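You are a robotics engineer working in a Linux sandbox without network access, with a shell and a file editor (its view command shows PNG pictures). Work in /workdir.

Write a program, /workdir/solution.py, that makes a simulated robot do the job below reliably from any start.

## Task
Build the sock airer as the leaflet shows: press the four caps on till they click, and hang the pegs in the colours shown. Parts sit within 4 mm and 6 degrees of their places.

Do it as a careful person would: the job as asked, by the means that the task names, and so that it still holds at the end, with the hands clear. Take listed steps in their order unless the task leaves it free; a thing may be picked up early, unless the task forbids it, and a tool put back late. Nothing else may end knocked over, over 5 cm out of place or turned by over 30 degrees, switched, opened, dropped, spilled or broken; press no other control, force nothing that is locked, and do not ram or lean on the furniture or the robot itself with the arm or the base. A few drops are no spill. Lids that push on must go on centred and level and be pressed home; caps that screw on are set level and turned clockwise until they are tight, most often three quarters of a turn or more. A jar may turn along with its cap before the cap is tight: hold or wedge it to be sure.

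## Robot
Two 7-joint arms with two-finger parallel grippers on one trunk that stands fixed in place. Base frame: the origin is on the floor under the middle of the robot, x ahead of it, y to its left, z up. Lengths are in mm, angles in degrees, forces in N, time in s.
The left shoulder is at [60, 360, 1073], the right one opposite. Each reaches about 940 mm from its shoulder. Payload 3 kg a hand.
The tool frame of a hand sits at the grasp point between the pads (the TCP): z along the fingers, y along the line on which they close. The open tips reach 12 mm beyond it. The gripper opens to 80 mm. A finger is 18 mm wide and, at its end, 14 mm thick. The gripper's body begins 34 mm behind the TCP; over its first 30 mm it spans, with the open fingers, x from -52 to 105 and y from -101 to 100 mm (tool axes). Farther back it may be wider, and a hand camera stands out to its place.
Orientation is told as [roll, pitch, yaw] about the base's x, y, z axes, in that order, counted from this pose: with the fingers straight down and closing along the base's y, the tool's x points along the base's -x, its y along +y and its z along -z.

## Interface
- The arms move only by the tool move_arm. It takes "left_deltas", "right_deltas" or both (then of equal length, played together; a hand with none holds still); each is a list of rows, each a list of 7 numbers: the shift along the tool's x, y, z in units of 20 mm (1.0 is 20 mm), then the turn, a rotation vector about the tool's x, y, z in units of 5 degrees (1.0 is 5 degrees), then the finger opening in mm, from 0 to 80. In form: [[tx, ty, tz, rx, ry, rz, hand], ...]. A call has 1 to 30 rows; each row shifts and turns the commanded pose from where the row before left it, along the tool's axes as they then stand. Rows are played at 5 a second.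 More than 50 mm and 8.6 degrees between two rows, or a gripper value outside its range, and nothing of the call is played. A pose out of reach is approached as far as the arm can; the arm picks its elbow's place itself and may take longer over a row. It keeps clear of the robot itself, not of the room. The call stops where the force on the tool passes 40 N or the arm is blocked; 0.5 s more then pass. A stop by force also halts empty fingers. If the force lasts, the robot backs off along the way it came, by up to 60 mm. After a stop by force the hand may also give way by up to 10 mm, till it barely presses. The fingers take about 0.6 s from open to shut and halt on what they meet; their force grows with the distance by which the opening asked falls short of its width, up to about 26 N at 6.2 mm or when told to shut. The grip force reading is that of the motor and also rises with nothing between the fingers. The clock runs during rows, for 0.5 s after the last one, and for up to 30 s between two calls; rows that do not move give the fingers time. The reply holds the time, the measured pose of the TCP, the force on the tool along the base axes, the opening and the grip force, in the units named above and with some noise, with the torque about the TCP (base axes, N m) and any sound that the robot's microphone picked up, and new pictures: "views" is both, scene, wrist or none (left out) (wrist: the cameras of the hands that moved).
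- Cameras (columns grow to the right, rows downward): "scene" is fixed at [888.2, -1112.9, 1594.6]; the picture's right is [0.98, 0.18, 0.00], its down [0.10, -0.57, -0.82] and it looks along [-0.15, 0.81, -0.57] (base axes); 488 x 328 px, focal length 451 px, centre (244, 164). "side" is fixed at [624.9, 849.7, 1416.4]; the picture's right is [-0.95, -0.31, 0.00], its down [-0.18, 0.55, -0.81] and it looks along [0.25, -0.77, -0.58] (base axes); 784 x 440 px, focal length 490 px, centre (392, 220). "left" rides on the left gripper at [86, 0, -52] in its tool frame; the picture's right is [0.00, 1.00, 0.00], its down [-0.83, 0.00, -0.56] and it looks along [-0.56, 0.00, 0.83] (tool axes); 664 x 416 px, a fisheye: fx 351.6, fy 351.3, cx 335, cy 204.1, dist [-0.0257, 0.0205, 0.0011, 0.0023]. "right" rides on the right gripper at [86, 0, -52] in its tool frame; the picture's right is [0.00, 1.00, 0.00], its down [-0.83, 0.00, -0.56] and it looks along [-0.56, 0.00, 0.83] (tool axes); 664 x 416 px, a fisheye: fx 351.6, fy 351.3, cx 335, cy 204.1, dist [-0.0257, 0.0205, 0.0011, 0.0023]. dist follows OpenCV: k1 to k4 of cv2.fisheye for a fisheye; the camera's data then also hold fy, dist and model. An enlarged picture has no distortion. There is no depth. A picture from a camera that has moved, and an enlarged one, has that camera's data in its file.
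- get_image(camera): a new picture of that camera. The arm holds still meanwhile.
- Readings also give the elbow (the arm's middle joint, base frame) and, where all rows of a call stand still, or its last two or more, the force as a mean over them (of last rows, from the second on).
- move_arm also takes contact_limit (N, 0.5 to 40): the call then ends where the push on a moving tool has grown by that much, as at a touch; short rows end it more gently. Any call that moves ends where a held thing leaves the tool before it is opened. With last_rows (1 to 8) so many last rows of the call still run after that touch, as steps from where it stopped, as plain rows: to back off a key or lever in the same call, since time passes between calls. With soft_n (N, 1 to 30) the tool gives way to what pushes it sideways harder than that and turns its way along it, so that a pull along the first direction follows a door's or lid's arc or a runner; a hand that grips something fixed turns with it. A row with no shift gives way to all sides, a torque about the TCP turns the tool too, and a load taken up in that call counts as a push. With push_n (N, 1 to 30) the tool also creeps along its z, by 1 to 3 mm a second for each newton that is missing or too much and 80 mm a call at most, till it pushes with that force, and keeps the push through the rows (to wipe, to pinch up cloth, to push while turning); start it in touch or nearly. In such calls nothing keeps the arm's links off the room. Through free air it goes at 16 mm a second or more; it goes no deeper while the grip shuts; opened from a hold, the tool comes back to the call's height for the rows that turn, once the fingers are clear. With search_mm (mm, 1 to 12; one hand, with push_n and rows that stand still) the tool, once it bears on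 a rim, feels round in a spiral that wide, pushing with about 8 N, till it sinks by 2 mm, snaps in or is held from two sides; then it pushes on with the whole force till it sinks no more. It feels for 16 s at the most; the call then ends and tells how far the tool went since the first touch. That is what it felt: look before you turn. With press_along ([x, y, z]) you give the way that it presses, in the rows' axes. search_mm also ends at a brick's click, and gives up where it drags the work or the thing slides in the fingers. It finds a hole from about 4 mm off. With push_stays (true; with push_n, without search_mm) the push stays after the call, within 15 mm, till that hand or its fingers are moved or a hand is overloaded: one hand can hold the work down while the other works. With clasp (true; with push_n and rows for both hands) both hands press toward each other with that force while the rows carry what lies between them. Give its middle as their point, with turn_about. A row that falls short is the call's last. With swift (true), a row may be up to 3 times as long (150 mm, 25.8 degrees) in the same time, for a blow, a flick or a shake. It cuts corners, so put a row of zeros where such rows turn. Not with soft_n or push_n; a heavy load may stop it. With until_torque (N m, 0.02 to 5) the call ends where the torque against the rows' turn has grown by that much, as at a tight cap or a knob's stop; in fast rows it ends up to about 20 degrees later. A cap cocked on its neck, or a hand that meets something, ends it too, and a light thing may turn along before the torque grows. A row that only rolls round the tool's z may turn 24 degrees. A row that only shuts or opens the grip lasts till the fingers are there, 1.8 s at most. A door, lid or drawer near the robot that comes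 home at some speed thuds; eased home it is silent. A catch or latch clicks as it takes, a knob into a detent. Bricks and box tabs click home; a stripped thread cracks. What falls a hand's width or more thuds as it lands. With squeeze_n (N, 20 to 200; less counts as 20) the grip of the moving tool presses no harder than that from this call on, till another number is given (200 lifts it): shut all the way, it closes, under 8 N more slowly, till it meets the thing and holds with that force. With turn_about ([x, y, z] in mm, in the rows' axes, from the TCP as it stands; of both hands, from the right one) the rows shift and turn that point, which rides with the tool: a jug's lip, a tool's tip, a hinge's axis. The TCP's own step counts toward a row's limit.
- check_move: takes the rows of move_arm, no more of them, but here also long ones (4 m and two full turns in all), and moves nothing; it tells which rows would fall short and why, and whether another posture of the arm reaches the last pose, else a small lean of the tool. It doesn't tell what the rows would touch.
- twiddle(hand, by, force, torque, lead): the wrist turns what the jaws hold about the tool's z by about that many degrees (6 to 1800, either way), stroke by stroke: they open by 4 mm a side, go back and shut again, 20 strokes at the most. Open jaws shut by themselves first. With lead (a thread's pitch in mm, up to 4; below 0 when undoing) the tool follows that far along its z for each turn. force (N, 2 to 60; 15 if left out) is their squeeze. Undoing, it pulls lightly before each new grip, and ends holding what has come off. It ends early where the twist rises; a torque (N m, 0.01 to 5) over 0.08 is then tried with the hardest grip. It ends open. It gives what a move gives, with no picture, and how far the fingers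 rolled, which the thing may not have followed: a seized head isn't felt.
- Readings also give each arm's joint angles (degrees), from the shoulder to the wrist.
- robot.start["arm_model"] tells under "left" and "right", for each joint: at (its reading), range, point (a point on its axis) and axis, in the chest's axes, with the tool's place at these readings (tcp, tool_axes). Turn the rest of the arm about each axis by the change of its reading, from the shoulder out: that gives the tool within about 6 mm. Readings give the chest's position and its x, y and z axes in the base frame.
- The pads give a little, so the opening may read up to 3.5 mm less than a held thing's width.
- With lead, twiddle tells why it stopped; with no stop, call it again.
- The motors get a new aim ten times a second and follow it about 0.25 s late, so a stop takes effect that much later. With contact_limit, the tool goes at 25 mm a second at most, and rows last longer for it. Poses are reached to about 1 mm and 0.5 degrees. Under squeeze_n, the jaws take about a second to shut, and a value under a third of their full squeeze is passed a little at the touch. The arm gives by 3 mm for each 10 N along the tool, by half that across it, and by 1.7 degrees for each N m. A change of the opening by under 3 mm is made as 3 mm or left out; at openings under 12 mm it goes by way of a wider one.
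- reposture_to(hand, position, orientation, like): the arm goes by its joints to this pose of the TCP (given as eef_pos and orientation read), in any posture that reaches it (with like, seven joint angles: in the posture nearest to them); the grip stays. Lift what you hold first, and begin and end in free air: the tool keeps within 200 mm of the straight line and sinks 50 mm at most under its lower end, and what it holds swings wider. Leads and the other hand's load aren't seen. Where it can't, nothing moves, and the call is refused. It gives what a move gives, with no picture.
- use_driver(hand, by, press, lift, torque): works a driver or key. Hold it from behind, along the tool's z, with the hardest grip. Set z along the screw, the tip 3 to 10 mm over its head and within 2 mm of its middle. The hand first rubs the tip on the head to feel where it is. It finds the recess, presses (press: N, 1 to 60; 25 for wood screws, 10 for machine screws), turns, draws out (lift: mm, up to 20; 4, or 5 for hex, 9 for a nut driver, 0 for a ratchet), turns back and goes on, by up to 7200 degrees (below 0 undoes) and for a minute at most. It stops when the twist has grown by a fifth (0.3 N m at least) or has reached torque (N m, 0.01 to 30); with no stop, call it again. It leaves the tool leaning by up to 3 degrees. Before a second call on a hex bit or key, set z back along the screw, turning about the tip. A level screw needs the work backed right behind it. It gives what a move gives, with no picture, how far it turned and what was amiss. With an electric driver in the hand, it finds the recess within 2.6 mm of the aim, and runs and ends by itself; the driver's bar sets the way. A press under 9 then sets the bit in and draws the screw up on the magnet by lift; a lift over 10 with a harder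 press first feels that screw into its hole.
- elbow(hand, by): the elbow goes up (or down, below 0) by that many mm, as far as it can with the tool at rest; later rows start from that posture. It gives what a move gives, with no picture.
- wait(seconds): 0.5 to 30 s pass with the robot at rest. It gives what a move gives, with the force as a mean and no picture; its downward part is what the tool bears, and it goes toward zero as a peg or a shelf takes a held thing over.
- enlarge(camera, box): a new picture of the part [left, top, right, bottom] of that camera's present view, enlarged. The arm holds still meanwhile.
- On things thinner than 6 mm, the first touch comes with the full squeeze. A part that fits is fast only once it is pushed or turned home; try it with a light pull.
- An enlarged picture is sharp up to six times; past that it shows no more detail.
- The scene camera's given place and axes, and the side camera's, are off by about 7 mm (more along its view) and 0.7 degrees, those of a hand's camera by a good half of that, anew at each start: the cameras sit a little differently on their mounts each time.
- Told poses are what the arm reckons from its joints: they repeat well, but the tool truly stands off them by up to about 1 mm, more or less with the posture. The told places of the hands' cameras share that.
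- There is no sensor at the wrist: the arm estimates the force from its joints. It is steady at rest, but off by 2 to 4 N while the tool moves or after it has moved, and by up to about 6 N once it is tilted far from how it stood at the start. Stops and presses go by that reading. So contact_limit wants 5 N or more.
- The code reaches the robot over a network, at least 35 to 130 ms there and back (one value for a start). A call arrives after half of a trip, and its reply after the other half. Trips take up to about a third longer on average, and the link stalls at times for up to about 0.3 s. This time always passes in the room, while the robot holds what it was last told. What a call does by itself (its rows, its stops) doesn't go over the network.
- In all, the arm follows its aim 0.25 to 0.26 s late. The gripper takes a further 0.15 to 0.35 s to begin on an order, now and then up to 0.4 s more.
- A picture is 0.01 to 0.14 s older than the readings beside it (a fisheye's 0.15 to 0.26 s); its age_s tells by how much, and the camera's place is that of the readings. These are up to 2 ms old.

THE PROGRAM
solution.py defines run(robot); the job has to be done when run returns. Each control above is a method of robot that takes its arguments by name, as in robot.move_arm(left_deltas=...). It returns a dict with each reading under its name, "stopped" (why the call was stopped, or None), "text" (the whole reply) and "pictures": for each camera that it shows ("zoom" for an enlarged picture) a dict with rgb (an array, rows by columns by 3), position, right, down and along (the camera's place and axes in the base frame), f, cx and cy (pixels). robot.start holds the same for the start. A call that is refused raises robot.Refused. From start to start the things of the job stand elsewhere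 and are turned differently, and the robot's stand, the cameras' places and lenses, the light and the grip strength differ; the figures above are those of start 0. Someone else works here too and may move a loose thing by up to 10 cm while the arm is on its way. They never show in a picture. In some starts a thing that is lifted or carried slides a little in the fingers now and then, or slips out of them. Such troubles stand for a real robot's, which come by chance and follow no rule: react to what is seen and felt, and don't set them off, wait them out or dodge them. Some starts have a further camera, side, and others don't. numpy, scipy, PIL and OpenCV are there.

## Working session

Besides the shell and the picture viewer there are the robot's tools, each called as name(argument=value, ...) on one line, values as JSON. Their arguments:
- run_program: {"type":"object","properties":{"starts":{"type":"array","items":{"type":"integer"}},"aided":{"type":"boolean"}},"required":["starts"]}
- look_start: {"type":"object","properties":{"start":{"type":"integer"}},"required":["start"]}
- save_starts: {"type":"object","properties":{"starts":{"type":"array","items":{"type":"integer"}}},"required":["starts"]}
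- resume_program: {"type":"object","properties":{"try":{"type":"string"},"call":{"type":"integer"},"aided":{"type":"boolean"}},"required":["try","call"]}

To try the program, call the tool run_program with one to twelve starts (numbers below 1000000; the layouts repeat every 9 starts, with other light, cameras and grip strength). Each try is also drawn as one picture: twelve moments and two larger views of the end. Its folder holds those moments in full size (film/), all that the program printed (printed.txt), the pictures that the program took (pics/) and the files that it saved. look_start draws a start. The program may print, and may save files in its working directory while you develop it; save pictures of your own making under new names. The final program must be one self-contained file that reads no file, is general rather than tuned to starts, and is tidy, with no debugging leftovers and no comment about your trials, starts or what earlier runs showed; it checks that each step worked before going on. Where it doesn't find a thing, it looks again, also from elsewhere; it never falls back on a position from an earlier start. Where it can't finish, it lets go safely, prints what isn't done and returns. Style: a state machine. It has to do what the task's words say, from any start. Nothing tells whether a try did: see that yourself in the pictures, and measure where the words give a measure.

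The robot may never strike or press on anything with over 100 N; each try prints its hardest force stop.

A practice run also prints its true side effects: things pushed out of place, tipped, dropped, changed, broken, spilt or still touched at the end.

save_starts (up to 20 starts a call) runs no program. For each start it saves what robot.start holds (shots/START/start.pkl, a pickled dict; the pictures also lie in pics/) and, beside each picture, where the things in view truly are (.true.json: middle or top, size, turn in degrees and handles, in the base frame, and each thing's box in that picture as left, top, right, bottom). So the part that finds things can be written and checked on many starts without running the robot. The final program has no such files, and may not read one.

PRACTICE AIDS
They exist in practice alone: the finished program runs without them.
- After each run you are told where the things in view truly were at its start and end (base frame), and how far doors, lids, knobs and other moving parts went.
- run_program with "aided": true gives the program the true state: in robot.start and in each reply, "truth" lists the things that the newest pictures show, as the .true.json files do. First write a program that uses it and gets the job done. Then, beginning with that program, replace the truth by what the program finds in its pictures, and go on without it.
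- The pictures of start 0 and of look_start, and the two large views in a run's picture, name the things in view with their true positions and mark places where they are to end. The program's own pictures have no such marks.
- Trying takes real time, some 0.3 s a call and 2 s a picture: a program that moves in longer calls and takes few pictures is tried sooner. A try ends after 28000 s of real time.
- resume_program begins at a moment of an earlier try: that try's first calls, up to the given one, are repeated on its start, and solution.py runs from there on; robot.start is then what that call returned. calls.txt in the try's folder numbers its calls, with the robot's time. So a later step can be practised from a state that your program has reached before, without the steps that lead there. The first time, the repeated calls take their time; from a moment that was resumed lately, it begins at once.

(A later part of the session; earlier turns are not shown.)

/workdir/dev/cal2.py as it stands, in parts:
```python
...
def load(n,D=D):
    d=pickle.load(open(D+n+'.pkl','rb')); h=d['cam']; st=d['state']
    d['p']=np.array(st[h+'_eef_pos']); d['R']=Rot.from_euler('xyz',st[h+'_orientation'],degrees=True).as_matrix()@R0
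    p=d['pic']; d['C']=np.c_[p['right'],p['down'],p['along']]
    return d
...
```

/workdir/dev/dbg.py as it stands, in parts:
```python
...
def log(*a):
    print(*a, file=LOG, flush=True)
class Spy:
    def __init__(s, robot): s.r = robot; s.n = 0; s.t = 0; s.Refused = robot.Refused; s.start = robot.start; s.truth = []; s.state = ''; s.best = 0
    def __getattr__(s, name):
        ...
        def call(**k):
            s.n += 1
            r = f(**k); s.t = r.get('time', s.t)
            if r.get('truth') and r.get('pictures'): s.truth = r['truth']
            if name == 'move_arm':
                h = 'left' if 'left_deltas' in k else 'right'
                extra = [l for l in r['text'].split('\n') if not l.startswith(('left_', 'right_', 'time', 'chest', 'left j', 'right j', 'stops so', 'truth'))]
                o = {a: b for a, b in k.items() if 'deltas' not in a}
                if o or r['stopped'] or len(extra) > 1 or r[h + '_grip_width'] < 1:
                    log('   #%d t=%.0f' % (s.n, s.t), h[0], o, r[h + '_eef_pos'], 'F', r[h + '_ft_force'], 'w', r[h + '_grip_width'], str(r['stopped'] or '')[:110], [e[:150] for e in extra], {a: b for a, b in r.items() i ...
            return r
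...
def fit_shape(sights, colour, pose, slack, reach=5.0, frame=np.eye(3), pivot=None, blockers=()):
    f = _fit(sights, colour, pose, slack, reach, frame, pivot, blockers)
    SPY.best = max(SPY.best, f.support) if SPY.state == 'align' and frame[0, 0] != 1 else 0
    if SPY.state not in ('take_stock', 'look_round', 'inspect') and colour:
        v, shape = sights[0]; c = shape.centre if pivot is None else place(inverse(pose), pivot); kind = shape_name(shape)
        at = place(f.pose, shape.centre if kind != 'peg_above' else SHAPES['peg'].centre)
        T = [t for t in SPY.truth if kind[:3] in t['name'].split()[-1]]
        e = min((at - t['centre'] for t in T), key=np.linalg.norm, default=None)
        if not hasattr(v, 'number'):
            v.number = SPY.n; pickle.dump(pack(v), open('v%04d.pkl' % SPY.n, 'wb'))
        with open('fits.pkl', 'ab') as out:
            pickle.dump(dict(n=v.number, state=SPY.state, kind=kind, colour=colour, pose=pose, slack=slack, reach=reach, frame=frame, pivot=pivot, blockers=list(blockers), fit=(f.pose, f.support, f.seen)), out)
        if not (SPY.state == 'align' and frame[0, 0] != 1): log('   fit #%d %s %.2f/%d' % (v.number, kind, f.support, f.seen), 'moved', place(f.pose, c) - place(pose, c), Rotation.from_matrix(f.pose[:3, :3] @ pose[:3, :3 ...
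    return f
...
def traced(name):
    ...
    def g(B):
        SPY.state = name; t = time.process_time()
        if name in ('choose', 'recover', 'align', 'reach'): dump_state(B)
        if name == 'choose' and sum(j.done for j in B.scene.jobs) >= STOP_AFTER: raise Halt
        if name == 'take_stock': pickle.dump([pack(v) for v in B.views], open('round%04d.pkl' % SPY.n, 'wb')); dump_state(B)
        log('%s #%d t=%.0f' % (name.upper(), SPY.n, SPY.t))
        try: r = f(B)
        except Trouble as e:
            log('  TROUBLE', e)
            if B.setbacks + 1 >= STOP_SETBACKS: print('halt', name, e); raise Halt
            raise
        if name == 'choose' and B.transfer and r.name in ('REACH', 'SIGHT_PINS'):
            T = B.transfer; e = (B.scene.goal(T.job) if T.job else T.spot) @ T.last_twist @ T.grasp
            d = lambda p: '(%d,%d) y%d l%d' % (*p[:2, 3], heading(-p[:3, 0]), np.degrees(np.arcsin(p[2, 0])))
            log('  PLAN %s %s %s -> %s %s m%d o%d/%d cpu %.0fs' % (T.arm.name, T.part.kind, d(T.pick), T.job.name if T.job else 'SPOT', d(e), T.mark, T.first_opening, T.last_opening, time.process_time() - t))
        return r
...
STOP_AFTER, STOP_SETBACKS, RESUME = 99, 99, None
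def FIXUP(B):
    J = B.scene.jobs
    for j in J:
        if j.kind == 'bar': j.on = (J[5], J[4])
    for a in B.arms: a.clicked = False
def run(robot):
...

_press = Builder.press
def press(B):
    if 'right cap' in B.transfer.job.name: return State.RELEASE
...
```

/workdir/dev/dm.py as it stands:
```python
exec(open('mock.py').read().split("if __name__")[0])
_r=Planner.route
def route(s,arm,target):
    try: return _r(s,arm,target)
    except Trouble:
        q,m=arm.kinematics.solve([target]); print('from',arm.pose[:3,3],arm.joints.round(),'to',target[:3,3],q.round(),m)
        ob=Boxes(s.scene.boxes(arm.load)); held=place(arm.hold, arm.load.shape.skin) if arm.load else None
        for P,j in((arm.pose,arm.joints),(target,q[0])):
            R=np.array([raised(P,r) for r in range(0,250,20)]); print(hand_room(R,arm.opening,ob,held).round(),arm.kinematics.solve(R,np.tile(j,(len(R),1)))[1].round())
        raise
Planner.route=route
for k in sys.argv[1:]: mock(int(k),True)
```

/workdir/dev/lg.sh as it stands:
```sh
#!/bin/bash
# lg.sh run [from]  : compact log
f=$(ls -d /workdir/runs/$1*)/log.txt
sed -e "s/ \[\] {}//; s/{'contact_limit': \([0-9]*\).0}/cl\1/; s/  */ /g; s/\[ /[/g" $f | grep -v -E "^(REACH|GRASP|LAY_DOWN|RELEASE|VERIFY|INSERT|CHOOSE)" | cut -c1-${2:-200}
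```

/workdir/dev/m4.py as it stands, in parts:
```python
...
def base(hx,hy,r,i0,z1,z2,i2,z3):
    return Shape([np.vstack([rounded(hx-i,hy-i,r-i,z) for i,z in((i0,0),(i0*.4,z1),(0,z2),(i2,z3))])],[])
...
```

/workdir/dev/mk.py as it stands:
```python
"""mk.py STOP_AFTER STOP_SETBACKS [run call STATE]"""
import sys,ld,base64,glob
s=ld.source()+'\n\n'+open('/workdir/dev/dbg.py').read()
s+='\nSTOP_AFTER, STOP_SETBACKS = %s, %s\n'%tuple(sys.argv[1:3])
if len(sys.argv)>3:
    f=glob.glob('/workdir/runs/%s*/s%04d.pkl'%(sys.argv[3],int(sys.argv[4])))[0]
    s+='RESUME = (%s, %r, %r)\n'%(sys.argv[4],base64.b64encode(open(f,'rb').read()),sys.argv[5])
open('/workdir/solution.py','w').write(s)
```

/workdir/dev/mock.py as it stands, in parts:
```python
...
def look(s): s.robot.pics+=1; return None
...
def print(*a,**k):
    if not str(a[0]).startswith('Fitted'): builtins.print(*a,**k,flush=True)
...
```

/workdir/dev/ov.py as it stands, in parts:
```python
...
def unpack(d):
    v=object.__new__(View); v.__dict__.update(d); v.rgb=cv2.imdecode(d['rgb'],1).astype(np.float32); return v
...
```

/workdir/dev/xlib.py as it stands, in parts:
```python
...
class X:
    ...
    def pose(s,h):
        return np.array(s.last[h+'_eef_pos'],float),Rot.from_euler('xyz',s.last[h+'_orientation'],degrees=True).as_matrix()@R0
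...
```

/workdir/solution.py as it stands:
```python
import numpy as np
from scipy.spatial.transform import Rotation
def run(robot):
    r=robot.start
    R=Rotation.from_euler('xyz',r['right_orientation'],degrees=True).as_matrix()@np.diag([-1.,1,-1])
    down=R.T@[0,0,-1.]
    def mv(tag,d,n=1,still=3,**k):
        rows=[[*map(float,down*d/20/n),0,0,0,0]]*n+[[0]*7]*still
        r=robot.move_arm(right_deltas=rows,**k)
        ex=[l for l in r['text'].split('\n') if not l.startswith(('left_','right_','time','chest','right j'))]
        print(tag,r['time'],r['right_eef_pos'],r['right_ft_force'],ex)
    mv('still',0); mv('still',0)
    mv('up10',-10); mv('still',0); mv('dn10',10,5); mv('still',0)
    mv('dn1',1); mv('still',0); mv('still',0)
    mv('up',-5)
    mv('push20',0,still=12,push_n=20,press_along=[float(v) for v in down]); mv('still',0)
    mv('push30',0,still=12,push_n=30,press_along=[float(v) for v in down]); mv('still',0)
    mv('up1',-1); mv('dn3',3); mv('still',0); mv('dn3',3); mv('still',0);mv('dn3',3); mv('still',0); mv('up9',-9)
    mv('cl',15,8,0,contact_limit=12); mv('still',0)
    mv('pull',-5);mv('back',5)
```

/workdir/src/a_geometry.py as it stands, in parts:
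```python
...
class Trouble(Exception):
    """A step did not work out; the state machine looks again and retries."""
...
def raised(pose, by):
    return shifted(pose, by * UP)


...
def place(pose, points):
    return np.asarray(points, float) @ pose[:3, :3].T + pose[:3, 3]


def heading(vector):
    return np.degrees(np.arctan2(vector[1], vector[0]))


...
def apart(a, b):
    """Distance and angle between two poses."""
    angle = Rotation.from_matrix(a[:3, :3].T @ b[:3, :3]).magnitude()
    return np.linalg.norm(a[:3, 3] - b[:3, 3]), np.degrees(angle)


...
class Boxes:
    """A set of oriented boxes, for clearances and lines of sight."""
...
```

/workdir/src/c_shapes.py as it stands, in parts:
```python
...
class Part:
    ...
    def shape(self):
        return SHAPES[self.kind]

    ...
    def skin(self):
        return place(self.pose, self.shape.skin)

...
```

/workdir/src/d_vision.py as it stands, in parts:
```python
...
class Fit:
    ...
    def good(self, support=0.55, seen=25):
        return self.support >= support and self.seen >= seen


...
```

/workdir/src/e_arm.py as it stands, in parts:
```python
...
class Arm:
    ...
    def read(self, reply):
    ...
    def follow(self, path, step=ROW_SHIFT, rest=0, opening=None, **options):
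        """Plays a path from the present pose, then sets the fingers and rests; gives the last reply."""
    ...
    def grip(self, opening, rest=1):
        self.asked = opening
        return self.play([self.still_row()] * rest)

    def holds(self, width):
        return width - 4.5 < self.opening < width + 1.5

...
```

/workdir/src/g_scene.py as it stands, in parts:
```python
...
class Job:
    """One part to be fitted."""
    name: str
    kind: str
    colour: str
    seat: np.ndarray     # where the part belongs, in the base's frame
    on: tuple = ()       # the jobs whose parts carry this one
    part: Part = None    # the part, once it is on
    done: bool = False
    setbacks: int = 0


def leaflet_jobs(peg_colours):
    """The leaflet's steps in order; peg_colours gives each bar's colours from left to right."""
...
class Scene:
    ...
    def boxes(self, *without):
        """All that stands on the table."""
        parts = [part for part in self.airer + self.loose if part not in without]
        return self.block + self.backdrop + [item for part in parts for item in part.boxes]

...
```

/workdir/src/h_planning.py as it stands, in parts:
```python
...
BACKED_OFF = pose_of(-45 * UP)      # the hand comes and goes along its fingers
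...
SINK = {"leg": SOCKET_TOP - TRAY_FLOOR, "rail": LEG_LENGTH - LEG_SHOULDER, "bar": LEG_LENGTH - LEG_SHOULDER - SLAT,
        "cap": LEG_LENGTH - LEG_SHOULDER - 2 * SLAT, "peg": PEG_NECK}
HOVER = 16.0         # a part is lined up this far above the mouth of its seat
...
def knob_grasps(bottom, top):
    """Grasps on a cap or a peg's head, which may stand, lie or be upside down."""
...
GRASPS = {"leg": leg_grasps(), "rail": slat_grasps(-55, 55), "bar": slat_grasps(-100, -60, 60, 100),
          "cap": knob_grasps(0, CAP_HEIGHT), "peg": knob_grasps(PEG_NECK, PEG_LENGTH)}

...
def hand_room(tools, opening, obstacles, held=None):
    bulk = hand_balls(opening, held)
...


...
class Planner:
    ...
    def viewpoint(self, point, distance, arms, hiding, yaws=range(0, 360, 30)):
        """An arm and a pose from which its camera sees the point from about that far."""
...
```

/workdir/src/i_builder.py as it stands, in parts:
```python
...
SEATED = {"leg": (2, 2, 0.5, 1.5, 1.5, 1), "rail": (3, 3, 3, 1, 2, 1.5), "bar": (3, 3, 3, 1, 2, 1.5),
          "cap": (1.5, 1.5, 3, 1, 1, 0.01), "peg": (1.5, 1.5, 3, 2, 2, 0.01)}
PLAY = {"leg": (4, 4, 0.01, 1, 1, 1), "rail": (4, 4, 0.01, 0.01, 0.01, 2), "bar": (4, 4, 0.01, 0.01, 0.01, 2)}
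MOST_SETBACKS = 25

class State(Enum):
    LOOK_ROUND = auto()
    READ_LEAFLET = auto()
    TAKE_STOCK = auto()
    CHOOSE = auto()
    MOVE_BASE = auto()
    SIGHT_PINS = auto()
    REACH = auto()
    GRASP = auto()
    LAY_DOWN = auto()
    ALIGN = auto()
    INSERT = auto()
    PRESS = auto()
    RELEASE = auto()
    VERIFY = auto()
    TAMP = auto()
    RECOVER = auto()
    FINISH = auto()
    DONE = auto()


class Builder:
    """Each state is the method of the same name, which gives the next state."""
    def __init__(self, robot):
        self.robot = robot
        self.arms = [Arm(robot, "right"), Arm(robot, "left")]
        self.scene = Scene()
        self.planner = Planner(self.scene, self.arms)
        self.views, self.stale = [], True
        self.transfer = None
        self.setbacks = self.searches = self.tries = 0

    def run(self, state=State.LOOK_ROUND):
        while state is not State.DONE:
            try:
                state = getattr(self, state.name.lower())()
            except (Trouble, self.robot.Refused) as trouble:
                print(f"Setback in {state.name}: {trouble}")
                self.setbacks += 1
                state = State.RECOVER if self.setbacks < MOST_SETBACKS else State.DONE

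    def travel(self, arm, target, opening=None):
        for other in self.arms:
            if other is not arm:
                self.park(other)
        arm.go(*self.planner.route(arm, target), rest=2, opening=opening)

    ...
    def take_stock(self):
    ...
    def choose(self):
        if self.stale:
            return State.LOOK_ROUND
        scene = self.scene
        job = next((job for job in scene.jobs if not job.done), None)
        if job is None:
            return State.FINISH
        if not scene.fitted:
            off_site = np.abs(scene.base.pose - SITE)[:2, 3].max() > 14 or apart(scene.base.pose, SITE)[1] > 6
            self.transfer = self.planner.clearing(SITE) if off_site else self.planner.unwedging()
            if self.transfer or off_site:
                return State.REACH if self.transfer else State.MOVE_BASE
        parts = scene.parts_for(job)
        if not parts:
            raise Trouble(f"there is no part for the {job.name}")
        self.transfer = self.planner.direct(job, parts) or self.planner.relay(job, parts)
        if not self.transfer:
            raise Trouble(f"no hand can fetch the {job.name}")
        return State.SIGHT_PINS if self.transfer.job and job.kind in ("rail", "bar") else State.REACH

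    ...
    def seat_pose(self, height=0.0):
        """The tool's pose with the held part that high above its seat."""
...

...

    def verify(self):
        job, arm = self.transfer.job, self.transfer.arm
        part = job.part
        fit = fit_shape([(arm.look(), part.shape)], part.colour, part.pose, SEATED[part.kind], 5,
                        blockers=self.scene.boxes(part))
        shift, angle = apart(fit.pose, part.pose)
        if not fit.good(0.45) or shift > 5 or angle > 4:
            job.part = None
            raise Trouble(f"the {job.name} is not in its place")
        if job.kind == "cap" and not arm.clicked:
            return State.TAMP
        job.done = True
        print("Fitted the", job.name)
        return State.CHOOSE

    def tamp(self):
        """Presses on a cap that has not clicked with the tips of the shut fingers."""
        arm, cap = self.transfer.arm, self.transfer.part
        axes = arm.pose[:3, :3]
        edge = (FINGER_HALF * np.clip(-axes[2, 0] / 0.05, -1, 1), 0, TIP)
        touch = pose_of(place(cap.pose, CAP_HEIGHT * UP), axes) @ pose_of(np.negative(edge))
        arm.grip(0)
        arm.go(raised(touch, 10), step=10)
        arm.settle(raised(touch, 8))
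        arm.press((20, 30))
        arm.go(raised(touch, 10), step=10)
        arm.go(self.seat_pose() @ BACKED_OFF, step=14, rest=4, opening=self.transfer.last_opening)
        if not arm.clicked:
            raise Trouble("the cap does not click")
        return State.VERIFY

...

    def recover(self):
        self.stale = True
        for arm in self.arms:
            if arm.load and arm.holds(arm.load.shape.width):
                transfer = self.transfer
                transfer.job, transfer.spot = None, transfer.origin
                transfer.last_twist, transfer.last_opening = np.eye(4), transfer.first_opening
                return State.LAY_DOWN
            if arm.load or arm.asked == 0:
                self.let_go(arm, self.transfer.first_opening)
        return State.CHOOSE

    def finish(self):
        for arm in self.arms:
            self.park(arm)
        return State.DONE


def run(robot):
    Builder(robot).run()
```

```bash
cd /workdir/dev; ./lg.sh 016 150
```

```text
ALIGN #284 t=0
 load #286 cap best 0.86 slid [0. -0.2 0.4] [0.1 -2.6 0.1] cpu 0.6
 fit #286 bar 0.79/175 moved [-0.8 0.2 0. ] [-0. -0. 0.1] err [-0.2 0.7 -0. ]
 load #288 cap best 0.84 slid [0.6 -0. -0.2] [0. -1. 0.] cpu 0.0
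 fit #288 bar 0.82/161 moved [-0.1 -0.1 0. ] [-0. -0. -0.] err [-0.3 0.6 -0. ]
 #290 t=484 r {'contact_limit': 12} [762.2, 131.5, 962.6] F [-1.6, -0.4, 5.4] w 19.2 
PRESS #290 t=484
 #291 t=487 r {'contact_limit': 13} [762.5, 131.2, 961.2] F [-1.6, 0.6, 2.1] w 19.2 stopped in row 9 (right hand): the force on the tool changed by as
 fit #294 cap 1.00/42 moved [0.1 0.1 2.2] [0. -0.6 0. ] 
 PLAN right cap (662,-285) y150 l0 -> far right cap (758,-124) y119 l0 m62 o32/32 cpu 1s
 fit #296 cap 1.00/48 moved [1.3 -0.2 0. ] [-0. -0. 0.] 
 #298 t=498 r cl8 [664.1, -286.5, 753.7] F [-0.9, 1.3, 0.6] w 32.0 
ALIGN #303 t=502
 load #305 cap best 0.91 slid [0.2 -0. -0.8] [0. 0. 0.] cpu 0.0
 fit #305 bar 0.87/92 moved [0. 0.3 0. ] [-0. 0. 0.2] err [-0.6 0.9 -0. ]
 #310 t=511 r {'contact_limit': 12} [759.9, -123.8, 959.9] F [-3.0, 0.5, 4.9] w 19.2 
 fit #313 cap 0.90/49 moved [-0.5 0.6 1.5] [-0.1 -0.2 -0. ] 
TAMP #313 t=514
 #314 t=516 r {} [759.4, -124.5, 1002.3] F [-0.6, 0.2, -1.0] w 0.0 
 #315 t=517 r {} [758.1, -122.3, 985.5] F [0.0, 0.6, 0.3] w 0.0 
 #316 t=518 r {} [758.5, -122.2, 983.1] F [0.2, 0.2, 0.1] w 0.0 
 #317 t=518 r {} [757.4, -122.2, 983.3] F [0.8, 0.4, -0.8] w 0.0 
 #318 t=519 r {} [758.0, -122.2, 983.8] F [0.1, 0.2, -1.2] w 0.0 
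 #319 t=523 r cl [759.2, -122.0, 976.7] F [-0.8, 0.2, 0.4] w 0.0 stopped in row 16 (right hand): the force on the tool changed by as much as was asked
 #320 t=524 r {} [756.7, -122.4, 984.9] F [-0.8, -0.7, -1.3] w 0.0 
 fit #322 cap 0.92/48 moved [-0.7 0.3 -0. ] [-0.1 -0.1 0. ] 
 PLAN right cap (699,-325) y44 l0 -> near left cap (617,133) y119 l0 m62 o32/32 cpu 1s
 fit #324 cap 0.98/48 moved [0.8 -0.2 -0. ] [0. 0. 0.] 
 #326 t=534 r cl8 [700.4, -326.3, 753.3] F [-2.9, 0.6, 0.8] w 32.0 
ALIGN #331 t=538
 load #333 cap best 1.00 slid [0.3 -0.2 -0.5] [0.1 -1. -0. ] cpu 0.0
 fit #333 bar 0.91/270 moved [-0.4 0.3 0. ] [-0. 0. -0.1] err [-1.2 1.2 -0. ]
 load #335 cap best 1.00 slid [0.1 -0. 0. ] [0.1 -0.2 -0. ] cpu 0.0
 fit #335 bar 0.94/264 moved [-0.1 -0.2 0. ] [-0. 0. 0.] err [-1.3 1. -0. ]
 #340 t=550 r {'contact_limit': 12} [617.1, 133.8, 959.9] F [-0.6, -0.2, 3.9] w 18.9 
PRESS #340 t=550
 #341 t=552 r {'contact_limit': 13} [617.7, 134.1, 958.8] F [-1.5, -0.7, 0.6] w 18.9 stopped in row 7 (right hand): the force on the tool changed by a
 fit #344 cap 0.98/48 moved [-0.6 -0.1 0. ] [-0.2 -0.1 0. ] 
 PLAN right cap (652,-237) y44 l0 -> near right cap (612,-121) y74 l0 m62 o32/32 cpu 1s
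 fit #346 cap 1.00/47 moved [3.2 0.8 -0. ] [0. -0. -0.] 
 #348 t=563 r cl8 [656.0, -236.2, 753.1] F [0.7, -0.1, 0.9] w 32.0 
ALIGN #353 t=568
 load #355 cap best 1.00 slid [0.6 0.4 -0.7] [-0.1 -1.1 -0. ] cpu 0.0
 fit #355 bar 0.88/105 moved [0.8 -0.9 0. ] [0. 0. 0.3] err [-1.3 0.1 -0. ]
 #357 t=574 r {'contact_limit': 12} [613.9, -122.6, 959.8] F [-2.0, -0.7, 5.1] w 18.6 
 fit #360 cap 0.92/49 moved [-0.2 1.1 1.4] [0. 0.4 0. ] 
TAMP #360 t=578
 #361 t=579 r {} [613.3, -121.8, 1001.2] F [-1.5, 0.2, -1.9] w 0.0 
 #362 t=580 r {} [612.7, -126.7, 986.2] F [-0.7, 1.0, 1.2] w 0.0 
 #363 t=581 r {} [612.9, -126.6, 983.6] F [-1.4, 0.5, 1.2] w 0.0 
 #364 t=581 r {} [611.7, -126.7, 982.7] F [-0.9, -0.3, 1.2] w 0.0 
 #365 t=582 r {} [612.7, -126.7, 984.0] F [-1.4, 0.2, 0.2] w 0.0 
 #366 t=586 r cl [613.7, -125.9, 976.6] F [-1.6, -0.4, 2.5] w 0.0 stopped in row 15 (right hand): the force on the tool changed by as much as was aske
 #367 t=586 r {} [611.2, -127.3, 984.6] F [-1.7, -0.8, -0.8] w 0.0 
 fit #369 cap 0.98/48 moved [-0.4 0.7 0.2] [0.1 0.5 -0. ] 
 PLAN right peg (800,-345) y135 l30 -> purple peg 1 of the far bar (761,78) y179 l29 m60 o32/32 cpu 1s
 fit #371 peg_above 0.93/45 moved [1.1 -0.6 0. ] [-0. -0. 0.] err [0.1 0.5 0.5]
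 #373 t=596 r cl8 [801.2, -346.8, 829.6] F [0.8, -1.3, 0.9] w 32.0 
ALIGN #378 t=600
 load #380 peg best 0.96 slid [-2.1 0.4 0.6] [0.4 0.6 0.3] err [-1.4 0.9 -1.3] cpu 0.0
 fit #380 bar 0.83/425 moved [0.1 -0.5 0. ] [-0. 0. 0.] err [-0.5 0.4 -0. ]
 #385 t=614 r {'contact_limit': 12} [762.4, 78.1, 961.2] F [-0.2, -0.6, 0.7] w 18.9 
 fit #388 peg 0.97/36 moved [1.2 -0.2 -0.4] [-0.2 -0.1 -0. ] err [-0.5 1.2 1. ]
 PLAN right peg (814,-203) y74 l-20 -> purple peg 2 of the far bar (760,28) y74 l-19 m59 o32/32 cpu 0s
 fit #390 peg_above 0.93/76 moved [1.3 0.1 0. ] [-0. -0. 0.] err [0.5 2. 0.5]
 #392 t=624 r cl8 [816.3, -203.9, 828.8] F [-1.6, -0.5, 1.9] w 31.7 
ALIGN #395 t=628
 load #397 peg best 0.88 slid [-1. 0.3 0.1] [0.3 2. -0.1] err [-0.9 1.1 -0.1] cpu 0.2
 fit #397 bar 0.77/210 moved [0.2 -0.4 0. ] [0. 0. -0.1] err [-0.3 1. -0. ]
 load #399 peg best 0.92 slid [-0.1 -0.1 0.2] [-0. 0.1 -0. ] err [-0.6 1.6 0.7] cpu 0.1
 fit #399 bar 0.78/215 moved [0.3 0.2 0. ] [0. 0. 0.] err [0. 1.2 -0. ]
 #404 t=642 r {'contact_limit': 12} [760.5, 27.3, 959.4] F [-0.7, 1.6, 1.5] w 18.9 
 fit #407 peg 0.95/41 moved [-0.4 0.1 -1.5] [-2.1 0.5 0. ] err [-0.1 2.3 -0.1]
 PLAN right peg (778,-258) y134 l10 -> blue peg 3 of the far bar (760,-21) y164 l10 m62 o32/32 cpu 1s
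 fit #409 peg_above 0.82/56 moved [0.6 0. -0. ] [0. -0. 0.] 
 #411 t=652 r cl8 [780.0, -259.5, 827.6] F [-0.3, -0.3, 0.0] w 31.7 
ALIGN #416 t=656
 load #418 peg best 0.93 slid [0.4 0.6 -0.5] [0.3 0.2 -0. ] cpu 0.0
 fit #418 bar 0.84/343 moved [0.3 -0.4 0. ] [-0. 0. -0.1] err [0.3 0.8 -0. ]
 load #420 peg best 0.89 slid [0.2 -0.1 0.1] [0.3 -1.1 0. ] cpu 0.0
 fit #420 bar 0.86/340 moved [-0.2 0.3 0. ] [-0. 0. 0.] err [0.1 1.1 -0. ]
 #425 t=670 r {'contact_limit': 12} [759.4, -22.2, 957.9] F [0.5, -0.7, 3.6] w 18.9 
 fit #428 peg 0.96/46 moved [-1.1 0.4 -2.2] [0. -0.7 0. ] 
 PLAN right peg (836,-290) y134 l10 -> blue peg 4 of the far bar (760,-71) y149 l10 m63 o32/32 cpu 0s
 fit #430 peg_above 0.89/57 moved [0.8 -0.4 -0. ] [0. -0. -0.] err [-0.2 1.1 0.5]
 #432 t=680 r cl8 [837.5, -291.0, 826.6] F [-0.2, 0.1, 0.4] w 31.7 
ALIGN #437 t=686
 load #439 peg best 0.90 slid [-0.4 0.2 -0.4] [0.1 -0.2 0. ] err [-1. 1.1 -0.2] cpu 0.0
 fit #439 bar 0.81/262 moved [0.3 0.8 0. ] [0. 0. 0.] err [-0.6 0.9 -0. ]
 #441 t=696 r {'contact_limit': 12} [760.5, -70.9, 958.2] F [1.0, -2.3, 1.6] w 18.9 
 fit #444 peg 1.00/47 moved [-0.1 0.1 -2.6] [-0.2 -0.7 0. ] err [-0.6 2. -1.1]
 PLAN right peg (789,-302) y120 l0 -> red peg 1 of the near bar (615,80) y179 l0 m62 o32/32 cpu 1s
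 fit #446 peg_above 0.86/65 moved [1.5 0.3 -0. ] [0. -0. 0.] err [0.5 1.6 0.5]
 #448 t=705 r cl8 [790.6, -302.7, 826.2] F [-1.0, 0.3, 0.7] w 31.7 
ALIGN #450 t=708
 load #452 peg best 0.96 slid [0.9 0.2 -1.1] [-0.2 0.9 0. ] err [1.1 0.9 1.2] cpu 0.1
 fit #452 bar 0.78/438 moved [0.9 0.6 0. ] [-0. 0. -0.] err [0.5 0.7 -0. ]
 #457 t=721 r {'contact_limit': 12} [617.0, 81.0, 956.8] F [-0.5, -0.7, 1.3] w 18.6 
 fit #460 peg 0.97/60 moved [0.7 1.3 -1.6] [-0.1 -1.5 -0. ] err [0.1 1. -0.2]
 PLAN right peg (824,-246) y134 l10 -> red peg 2 of the near bar (615,30) y134 l10 m62 o32/32 cpu 1s
 fit #462 peg_above 0.75/57 moved [1.3 -0.4 -0. ] [0. -0. 0.] err [0.3 1.7 0.5]
 #464 t=732 r cl8 [826.4, -247.9, 826.9] F [0.4, 0.0, -0.4] w 31.7 
ALIGN #469 t=737
 load #471 peg best 0.96 slid [-0.3 0.3 -0.3] [0.3 -0.1 0. ] err [-1. 1.6 0.1] cpu 0.1
 fit #471 bar 0.90/373 moved [-0.3 0.2 0. ] [-0. 0. -0.1] err [0.2 0.9 -0. ]
 #473 t=748 r {'contact_limit': 12} [615.7, 30.4, 957.6] F [-0.9, -0.5, 1.7] w 18.9 
 fit #476 peg 0.86/44 moved [0. 0.6 -1.2] [0.1 -0.5 0. ] err [-0.4 1.4 0.2]
 PLAN right peg (767,-214) y120 l0 -> yellow peg 3 of the near bar (614,-19) y164 l0 m62 o32/32 cpu 1s
 fit #478 peg_above 0.92/64 moved [1. -0.3 0. ] [-0. 0. -0.] err [-0.1 1. 0.5]
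 #480 t=758 r cl8 [768.8, -215.6, 826.0] F [-0.1, 0.5, 1.1] w 31.7 
ALIGN #484 t=762
 load #486 peg best 0.98 slid [0.2 -0. -0.7] [0.2 0.8 0. ] err [-0.2 0.9 0.6] cpu 0.0
 fit #486 bar 0.85/345 moved [-0.1 0.1 0. ] [-0. 0. 0.2] err [0.1 1. -0. ]
 #491 t=775 r {'contact_limit': 12} [614.3, -18.8, 957.1] F [-2.6, 0.1, 0.9] w 18.6 
 fit #494 peg 1.00/57 moved [-0.7 0.5 -1.8] [-0.6 -1.1 -0. ] err [0.1 0.5 -0.3]
 PLAN right peg (846,-334) y149 l10 -> yellow peg 4 of the near bar (614,-69) y134 l10 m62 o32/32 cpu 1s
 fit #496 peg_above 0.79/57 moved [1.6 -0.2 -0. ] [-0. 0. -0.] err [-0.3 1.3 0.5]
 #498 t=785 r cl8 [848.1, -334.7, 827.7] F [0.2, -0.2, 0.6] w 31.7 
ALIGN #501 t=789
 load #503 peg best 0.93 slid [-0.3 -0.8 -0.2] [-0.8 1. -0.2] err [0.1 0.1 -0.1] cpu 0.0
 fit #503 bar 0.81/239 moved [-0.6 -0. 0. ] [-0. 0. -0.1] err [-0.3 1. -0. ]
 #506 t=800 r {'contact_limit': 12} [614.1, -68.1, 957.5] F [-0.1, -0.3, 3.9] w 18.6 
 fit #509 peg 0.88/43 moved [-0.4 -0.3 -0.5] [0.1 0. 0. ] err [-0.8 0.7 -0.1]
```

View /workdir/runs/016_start0/film.png

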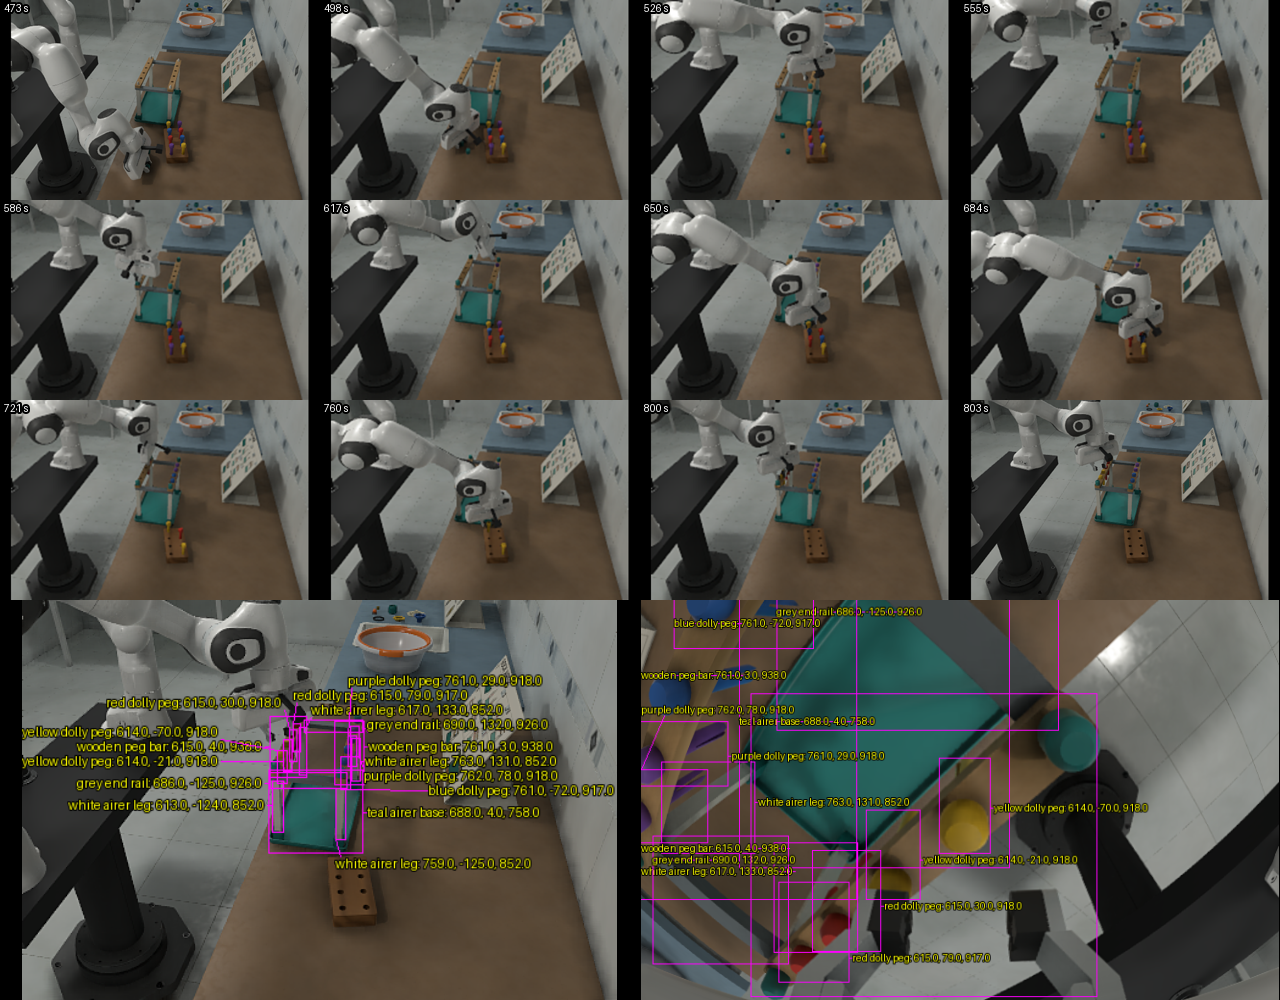

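```bash
cd /workdir; stat -c '%y %n' runs/016_start0/{s0284.pkl,v0286.pkl,v0305.pkl,v0380.pkl,v0509.pkl,film.png,solution.py} runs/015_start0/film.png runs/009_start*/film.png; cat runs/016_start0/printed.txt | head -3; sed -n 1,60p dev/mock.py
```

```text
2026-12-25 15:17:33.099686412 +0000 runs/016_start0/s0284.pkl
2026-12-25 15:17:45.448729222 +0000 runs/016_start0/v0286.pkl
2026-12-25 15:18:35.351752244 +0000 runs/016_start0/v0305.pkl
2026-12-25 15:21:50.244406249 +0000 runs/016_start0/v0380.pkl
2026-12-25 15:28:31.123368004 +0000 runs/016_start0/v0509.pkl
1970-01-01 00:00:00.000000000 +0000 runs/016_start0/film.png
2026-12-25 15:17:30.138538569 +0000 runs/016_start0/solution.py
1970-01-01 00:00:00.000000000 +0000 runs/015_start0/film.png
1970-01-01 00:00:00.000000000 +0000 runs/009_start1/film.png
1970-01-01 00:00:00.000000000 +0000 runs/009_start2/film.png
1970-01-01 00:00:00.000000000 +0000 runs/009_start3/film.png
Fitted the far left cap
Fitted the far right cap
Fitted the near left cap
"""kinematic mock: no pictures, true poses"""
exec(open('vt.py').read())
import time,json,glob,copy
COL={'far':('purple','purple','blue','blue'),'near':('red','red','yellow','yellow')}
class Mock:
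    class Refused(Exception): pass
    def __init__(s,st): s.start=st; s.t=0; s.calls=0; s.pics=0; s.worst=99
    def move_arm(s,left_deltas=None,right_deltas=None,**kw):
        arm=s.B.arms[1 if left_deltas else 0]; rows=left_deltas or right_deltas; P=arm.pose; q=arm.joints[None]; s.calls+=1
        for r in rows:
            assert np.linalg.norm(r[:3])*20<=50 and np.linalg.norm(r[3:6])*5<=8.6
            P=P@pose_of(np.array(r[:3])*20,Rotation.from_rotvec(np.array(r[3:6])*5,degrees=True).as_matrix())
            q,m=arm.kinematics.solve([P],q,6)
            if m[0]<-6: print('   margin',arm.name,m,q.round(),P[:3,3])
        s.t+=len(rows)*.2+.5; g=rows[-1][6]
        if g==0: g=s.B.transfer.part.shape.width-.5
        n=arm.name
        return {'stopped':None,'text':'click',n+'_eef_pos':P[:3,3],n+'_orientation':Rotation.from_matrix(P[:3,:3]@FINGERS_DOWN).as_euler('xyz',degrees=True),n+'_joint angles':q[0],n+'_grip_width':g,n+'_ft_force':np.zeros(3)}
def fit_shape(sights,colour,pose,*a,**k): return Fit(pose,.9,200)
def look(s): s.robot.pics+=1; return None
Arm.look=look
LAY=pickle.load(open('layouts.pkl','rb'))
def mock(k,quiet=False):
    st=pickle.load(open('/workdir/shots/%d/start.pkl'%k,'rb')); R=Mock(st); B=R.B=Builder(R); S=B.scene; L=LAY[k%9]
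    S.jobs=leaflet_jobs(COL); S.base=Part(*L['base']); S.loose=[Part(*p) for p in L['loose']]; S.block,S.backdrop,S.ground=L['block'],L['backdrop'],L['ground']; B.stale=False
    state=State.CHOOSE; t0=time.time(); out=[]
    while state not in(State.DONE,State.LOOK_ROUND):
        t=time.time(); old=state
        try: state=getattr(B,state.name.lower())()
        except Trouble as e: print('TROUBLE',old,e); break
        if old is State.CHOOSE and state in(State.REACH,State.SIGHT_PINS):
            T=B.transfer; p=T.pick; e=(S.goal(T.job) if T.job else T.spot)@T.last_twist@T.grasp
            d=lambda p:'(%d,%d) y%d l%d'%(*p[:2,3],heading(-p[:3,0]),np.degrees(np.arcsin(p[2,0])))
            out.append('%s %s %s -> %s %s m%d o%d/%d %.0fs'%(T.arm.name[0],T.part.kind,d(p),T.job.name if T.job else 'SPOT',d(e),T.mark,T.first_opening,T.last_opening,time.time()-t))
            if not quiet: print(out[-1])
    print('layout',k,'done',sum(j.done for j in S.jobs),'transfers',len(out),'sim %.0f s, calls %d, pics %d, cpu %.0f'%(R.t,R.calls,R.pics,time.time()-t0))
    return B
import builtins
def print(*a,**k):
    if not str(a[0]).startswith('Fitted'): builtins.print(*a,**k,flush=True)
if __name__=='__main__':
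    for k in sys.argv[1:]: B=mock(int(k),len(sys.argv)>2)
```

```bash
cd /workdir; for d in runs/009_start*; do stat -c '%y %n' $d/solution.py $d/*.pkl $d/log.txt 2>/dev/null | cut -c12-19,36- | sort | sed -n '1p;2p;$p'; done; nproc; ps aux --sort=-%cpu | head -5 | cut -c1-200
```

```text
14:08:07 runs/009_start1/solution.py
14:08:23 runs/009_start1/survey.pkl
14:08:23 runs/009_start1/survey.pkl
14:08:08 runs/009_start2/solution.py
14:08:22 runs/009_start2/survey.pkl
14:08:22 runs/009_start2/survey.pkl
14:08:09 runs/009_start3/solution.py
14:08:25 runs/009_start3/survey.pkl
14:08:25 runs/009_start3/survey.pkl
2
USER       PID %CPU %MEM    VSZ   RSS TTY      STAT START   TIME COMMAND
root      2950  0.2  0.0      0     0 ?        I    14:41   0:07 [kdamond.0]
root         1  0.2  0.3  65604 13160 ?        S<Ll 12:58   0:24 /process_api --firecracker-init --addr 0.0.0.0:2024 --max-ws-buffer-size 32768 --block-local-connections --log-vsock-port 5002 --contro
root      2604  0.0  0.0      0     0 ?        I    14:21   0:00 [kworker/1:2-virtio_vsock]
```

```bash
cd /workdir; free -m; python3 - <<'E'
f='/workdir/src/i_builder.py'; s=open(f).read()
a=s.index('    def run(self, state'); b=s.index('    def travel(self')
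s=s[:a]+'''    def run(self, state=State.LOOK_ROUND):
        while state is not State.DONE:
            try:
                state = getattr(self, state.name.lower())()
            except (Trouble, self.robot.Refused) as trouble:
                print(f"Setback in {state.name}: {trouble}")
                self.setbacks, self.failed = self.setbacks + 1, state
                state = State.RECOVER if self.setbacks < MOST_SETBACKS else State.FINISH

'''+s[b:]
s=s.replace("        self.transfer = None\n","        self.transfer = self.failed = None\n")
s=s.replace("MOST_SETBACKS = 25","MOST_SETBACKS = 10       # in a row, with no part fitted in between")
s=s.replace("    RECOVER = auto()\n","    RECOVER = auto()\n    INSPECT = auto()\n")
s=s.replace('''        if job is None:
            return State.FINISH
''','''        if job is None:
            return State.INSPECT
''')
a=s.index('    def verify(self):'); b=s.index('    def tamp(self):')
s=s[:a]+'''    def is_seated(self, job, view):
        part, goal = job.part, self.scene.goal(job)
        fit = fit_shape([(view, part.shape)], part.colour, goal, SEATED[part.kind], 5, blockers=self.scene.boxes(part))
        shift, angle = apart(fit.pose, goal)
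        return fit.good(0.45, 12) and shift < 5 and angle < 4

    def verify(self):
        job, arm = self.transfer.job, self.transfer.arm
        if not self.is_seated(job, arm.look()):
            job.part = None
            raise Trouble(f"the {job.name} is not in its place")
        if job.kind == "cap" and not arm.clicked:
            return State.TAMP
        job.done, self.setbacks = True, 0
        print("Fitted the", job.name)
        return State.CHOOSE

'''+s[b:]
a=s.index('    def recover(self):'); b=s.index('def run(robot):')
s=s[:a]+'''    def recover(self):
        transfer = self.transfer
        if transfer and transfer.arm.load:
            arm = transfer.arm
            if not arm.holds(arm.load.shape.width):
                if transfer.job and apart(arm.pose, self.seat_pose())[0] < SINK[transfer.job.kind] + HOVER + 10:
                    return State.RELEASE
            elif self.failed is not State.LAY_DOWN:
                self.stale = True
                transfer.job, transfer.spot = None, transfer.origin
                transfer.last_twist, transfer.last_opening = np.eye(4), transfer.first_opening
                return State.LAY_DOWN
        self.stale = True
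        for arm in self.arms:
            self.get_clear(arm)
        return State.CHOOSE

    def get_clear(self, arm):
        """Sets down what the hand still holds, and draws it back from whatever it is close to."""
        if arm.load and arm.holds(arm.load.shape.width):
            arm.follow([raised(arm.pose, TABLE - arm.load.skin[:, 2].min())], contact_limit=6, step=5)
        arm.load = None
        if arm.asked == 0:
            arm.grip(arm.opening + 12)
        if hand_room(arm.pose, arm.opening, Boxes(self.scene.boxes())) < 10:
            arm.follow([arm.pose @ BACKED_OFF], step=14)

    def inspect(self):
        """Looks the finished airer over, and closely at any part that seems amiss."""
        scene = self.scene
        arm, tool = self.planner.viewpoint(place(scene.base.pose, 200 * UP), 230, self.arms, [], (0, 180))
        self.travel(arm, tool, 80)
        view = arm.look()
        for job in [job for job in scene.jobs if job.kind in ("bar", "cap", "peg") and not self.is_seated(job, view)]:
            top = place(job.part.pose, job.part.shape.corners[:, 2].max() * UP)
            arm, tool = self.planner.viewpoint(top, 130, self.arms, scene.boxes(job.part))
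            self.travel(arm, tool, 80)
            if not self.is_seated(job, arm.look()):
                job.part, job.done = None, False
                raise Trouble(f"the {job.name} is no longer in its place")
        return State.FINISH

    def finish(self):
        for step, arm in itertools.product((self.get_clear, self.park), self.arms):
            try:
                step(arm)
            except (Trouble, self.robot.Refused) as trouble:
                print("While clearing the hands:", trouble)
        undone = [job.name for job in self.scene.jobs if not job.done] if self.scene.jobs else ["whole airer"]
        print("Not done: " + ", ".join(undone) if undone else "The airer is built.")
        return State.DONE


'''+s[b:]
s=s.replace('''            raise Trouble("the cap does not click")''','''            self.transfer.job.part = None
            raise Trouble("the cap does not click")''')
open(f,'w').write(s)
f='/workdir/src/g_scene.py'; s=open(f).read()
s=s.replace("    setbacks: int = 0\n","")
open(f,'w').write(s)
f='/workdir/src/h_planning.py'; s=open(f).read()
s=s.replace('"cap": knob_grasps(0, CAP_HEIGHT)','"cap": knob_grasps(1.2, CAP_HEIGHT)')
open(f,'w').write(s)
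f='/workdir/dev/dbg.py'; s=open(f).read()
s=s[:s.index('\n_press = Builder.press')]
s=s.replace("('take_stock', 'look_round', 'inspect')","('take_stock', 'look_round')")
s=s.replace("if B.setbacks + 1 >= STOP_SETBACKS:","SPY.troubles += 1\n            if SPY.troubles >= STOP_SETBACKS:").replace("s.best = 0","s.best = s.troubles = 0",1)
s=s.replace("""            if r.get('truth') and r.get('pictures'): s.truth = r['truth']
""","""            if r.get('truth') and r.get('pictures'):
                s.truth = r['truth']
                with open('truth.pkl', 'ab') as out: pickle.dump((s.n, s.t, s.truth), out)
""")
s=s.replace("if o or r['stopped'] or len(extra) > 1 or r[h + '_grip_width'] < 1:","if o or r['stopped'] or r.get('heard') or r[h + '_grip_width'] < 1:")
s=s.replace("""{a: b for a, b in k.items() if 'deltas' not in a}""","""k.get('contact_limit', '')""")
s=s.replace("""str(r['stopped'] or '')[:110], [e[:150] for e in extra], {a: b for a, b in r.items() if not a.startswith(('left', 'right', 'chest', 'time', 'text', 'stopped', 'pictures', 'truth'))})""","""'STOP' if 'as much as was asked' in str(r['stopped']) else 'STOPPED ' + r['stopped'][:150] if r['stopped'] else '', 'HEARD ' + r['heard'] if r.get('heard') else '')""")
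s=s.replace("        if name == 'choose' and B.transfer","""        if name == 'take_stock': log('  STOCK', dict(Counter(p.kind for p in B.scene.loose)), 'base', B.scene.base.pose[:2, 3], round(heading(B.scene.base.pose[:3, 0])), 'cpu %.0f' % (time.process_time() - t))
        if name == 'choose' and B.transfer""")
s=s.replace("""    for j in J:
        if j.kind == 'bar': j.on = (J[5], J[4])
    for a in B.arms: a.clicked = False""","")
s+='''    import resource
    log('END t=%.0f calls %d cpu %.0f rss %d' % (SPY.t, SPY.n, time.process_time(), resource.getrusage(resource.RUSAGE_SELF).ru_maxrss / 1024))
'''
open(f,'w').write(s)
E
cd dev; sed -i "s/'text':'click',/'heard':'snap',/" mock.py; /usr/bin/time -v python3 dm.py 3 2>&1 | grep -E "layout|TROUBLE|Maximum res|Error|line" ; sed -n 1,30p s2.py
```

```text
               total        used        free      shared  buff/cache   available
Mem:            3984         240        3830          13          74        3743
Swap:              0           0           0
bash: line 230: /usr/bin/time: No such file or directory
exec(open('vt.py').read())
import time
class FakeRobot:
    def __init__(s,st): s.start=st
COL={'far':('purple','purple','blue','blue'),'near':('red','red','yellow','yellow')}
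def survey_views(k):
    d=pickle.load(open('/workdir/runs/009_start%d/survey.pkl'%k,'rb')); V=[]
    for h in('left','right'):
        a=Arm(FakeRobot(d['start']),h); ok=a.calibrate([(d[h,j]['pic'],d[h,j]['opening']) for j in (0,1)])
        for j in (0,1):
            a.pose,a.opening=d[h,j]['pose'],d[h,j]['opening']; v=a.view_of(d[h,j]['pic'])
            if j==0: a.table_tone=v.table_tone=commonest_tone(v)
            V.append(v)
    return d,V
if __name__=='__main__':
  ims=[]
  for k in (1,2,3):
    d,V=survey_views(k); S=Scene(); S.jobs=leaflet_jobs(COL); t=time.time()
    ex=TableMap.examine; marks={}
    def examine(s,p,reach=7.): m=ex(s,p,reach); marks[p]=m; return m
    TableMap.examine=examine
    print('missing',S.take_stock(V),'%.1fs'%(time.time()-t),plan_windows(V[1]),len(S.backdrop)); TableMap.examine=ex
    T=d['start']['truth']+(d['truth'] or [])
    def err(p): return min((np.linalg.norm(np.array(t['centre'])-p.centre) for t in T if p.kind in t['name'].split()[-1]),default=0)
    print('legs',[[round(float(m),2) for q,m in marks.items() if q.kind=='leg' and np.linalg.norm(q.centre-p.centre)<25] for p in S.loose if p.kind=='leg'])
    im=cv2.applyColorMap(np.clip(S.ground*2,0,255).astype(np.uint8),cv2.COLORMAP_BONE)
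    for pose,half in S.boxes():
        c=place(pose,grid(*[(-h,h) for h in half])); cv2.polylines(im,[cv2.convexHull(np.array(cells_of(c)).T[:,::-1].astype(np.int32))],True,(0,0,255))
    ims.append(im[::-1,::-1].copy())
  sheet(ims,2,900)
```

```bash
cd /workdir/dev; cat dm.py; cat > t2.py <<'E'
exec(open('/workdir/dev/ov.py').read().split("if __name__")[0])
import resource,time
V=[unpack(d) for d in pickle.load(open(glob.glob('/workdir/runs/010_start0/round*.pkl')[0],'rb'))]
print(resource.getrusage(resource.RUSAGE_SELF).ru_maxrss/1024)
S=Scene(); S.jobs=leaflet_jobs({'far':('purple','purple','blue','blue'),'near':('red','red','yellow','yellow')}); t=time.time()
print(S.take_stock(V),time.time()-t,resource.getrusage(resource.RUSAGE_SELF).ru_maxrss/1024)
E
python3 t2.py; python3 dm.py 3 | tail -3
```

```text
exec(open('mock.py').read().split("if __name__")[0])
_r=Planner.route
def route(s,arm,target):
    try: return _r(s,arm,target)
    except Trouble:
        q,m=arm.kinematics.solve([target]); print('from',arm.pose[:3,3],arm.joints.round(),'to',target[:3,3],q.round(),m)
        ob=Boxes(s.scene.boxes(arm.load)); held=place(arm.hold, arm.load.shape.skin) if arm.load else None
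        for P,j in((arm.pose,arm.joints),(target,q[0])):
            R=np.array([raised(P,r) for r in range(0,250,20)]); print(hand_room(R,arm.opening,ob,held).round(),arm.kinematics.solve(R,np.tile(j,(len(R),1)))[1].round())
        raise
Planner.route=route
for k in sys.argv[1:]: mock(int(k),True)
102.1015625
[] 6.827229261398315 244.01953125
The airer is built.
layout 3 done 20 transfers 26 sim 557 s, calls 274, pics 77, cpu 27
```

```bash
cd /workdir/dev; python3 mk.py 99 8
```

```text
(no output)
```

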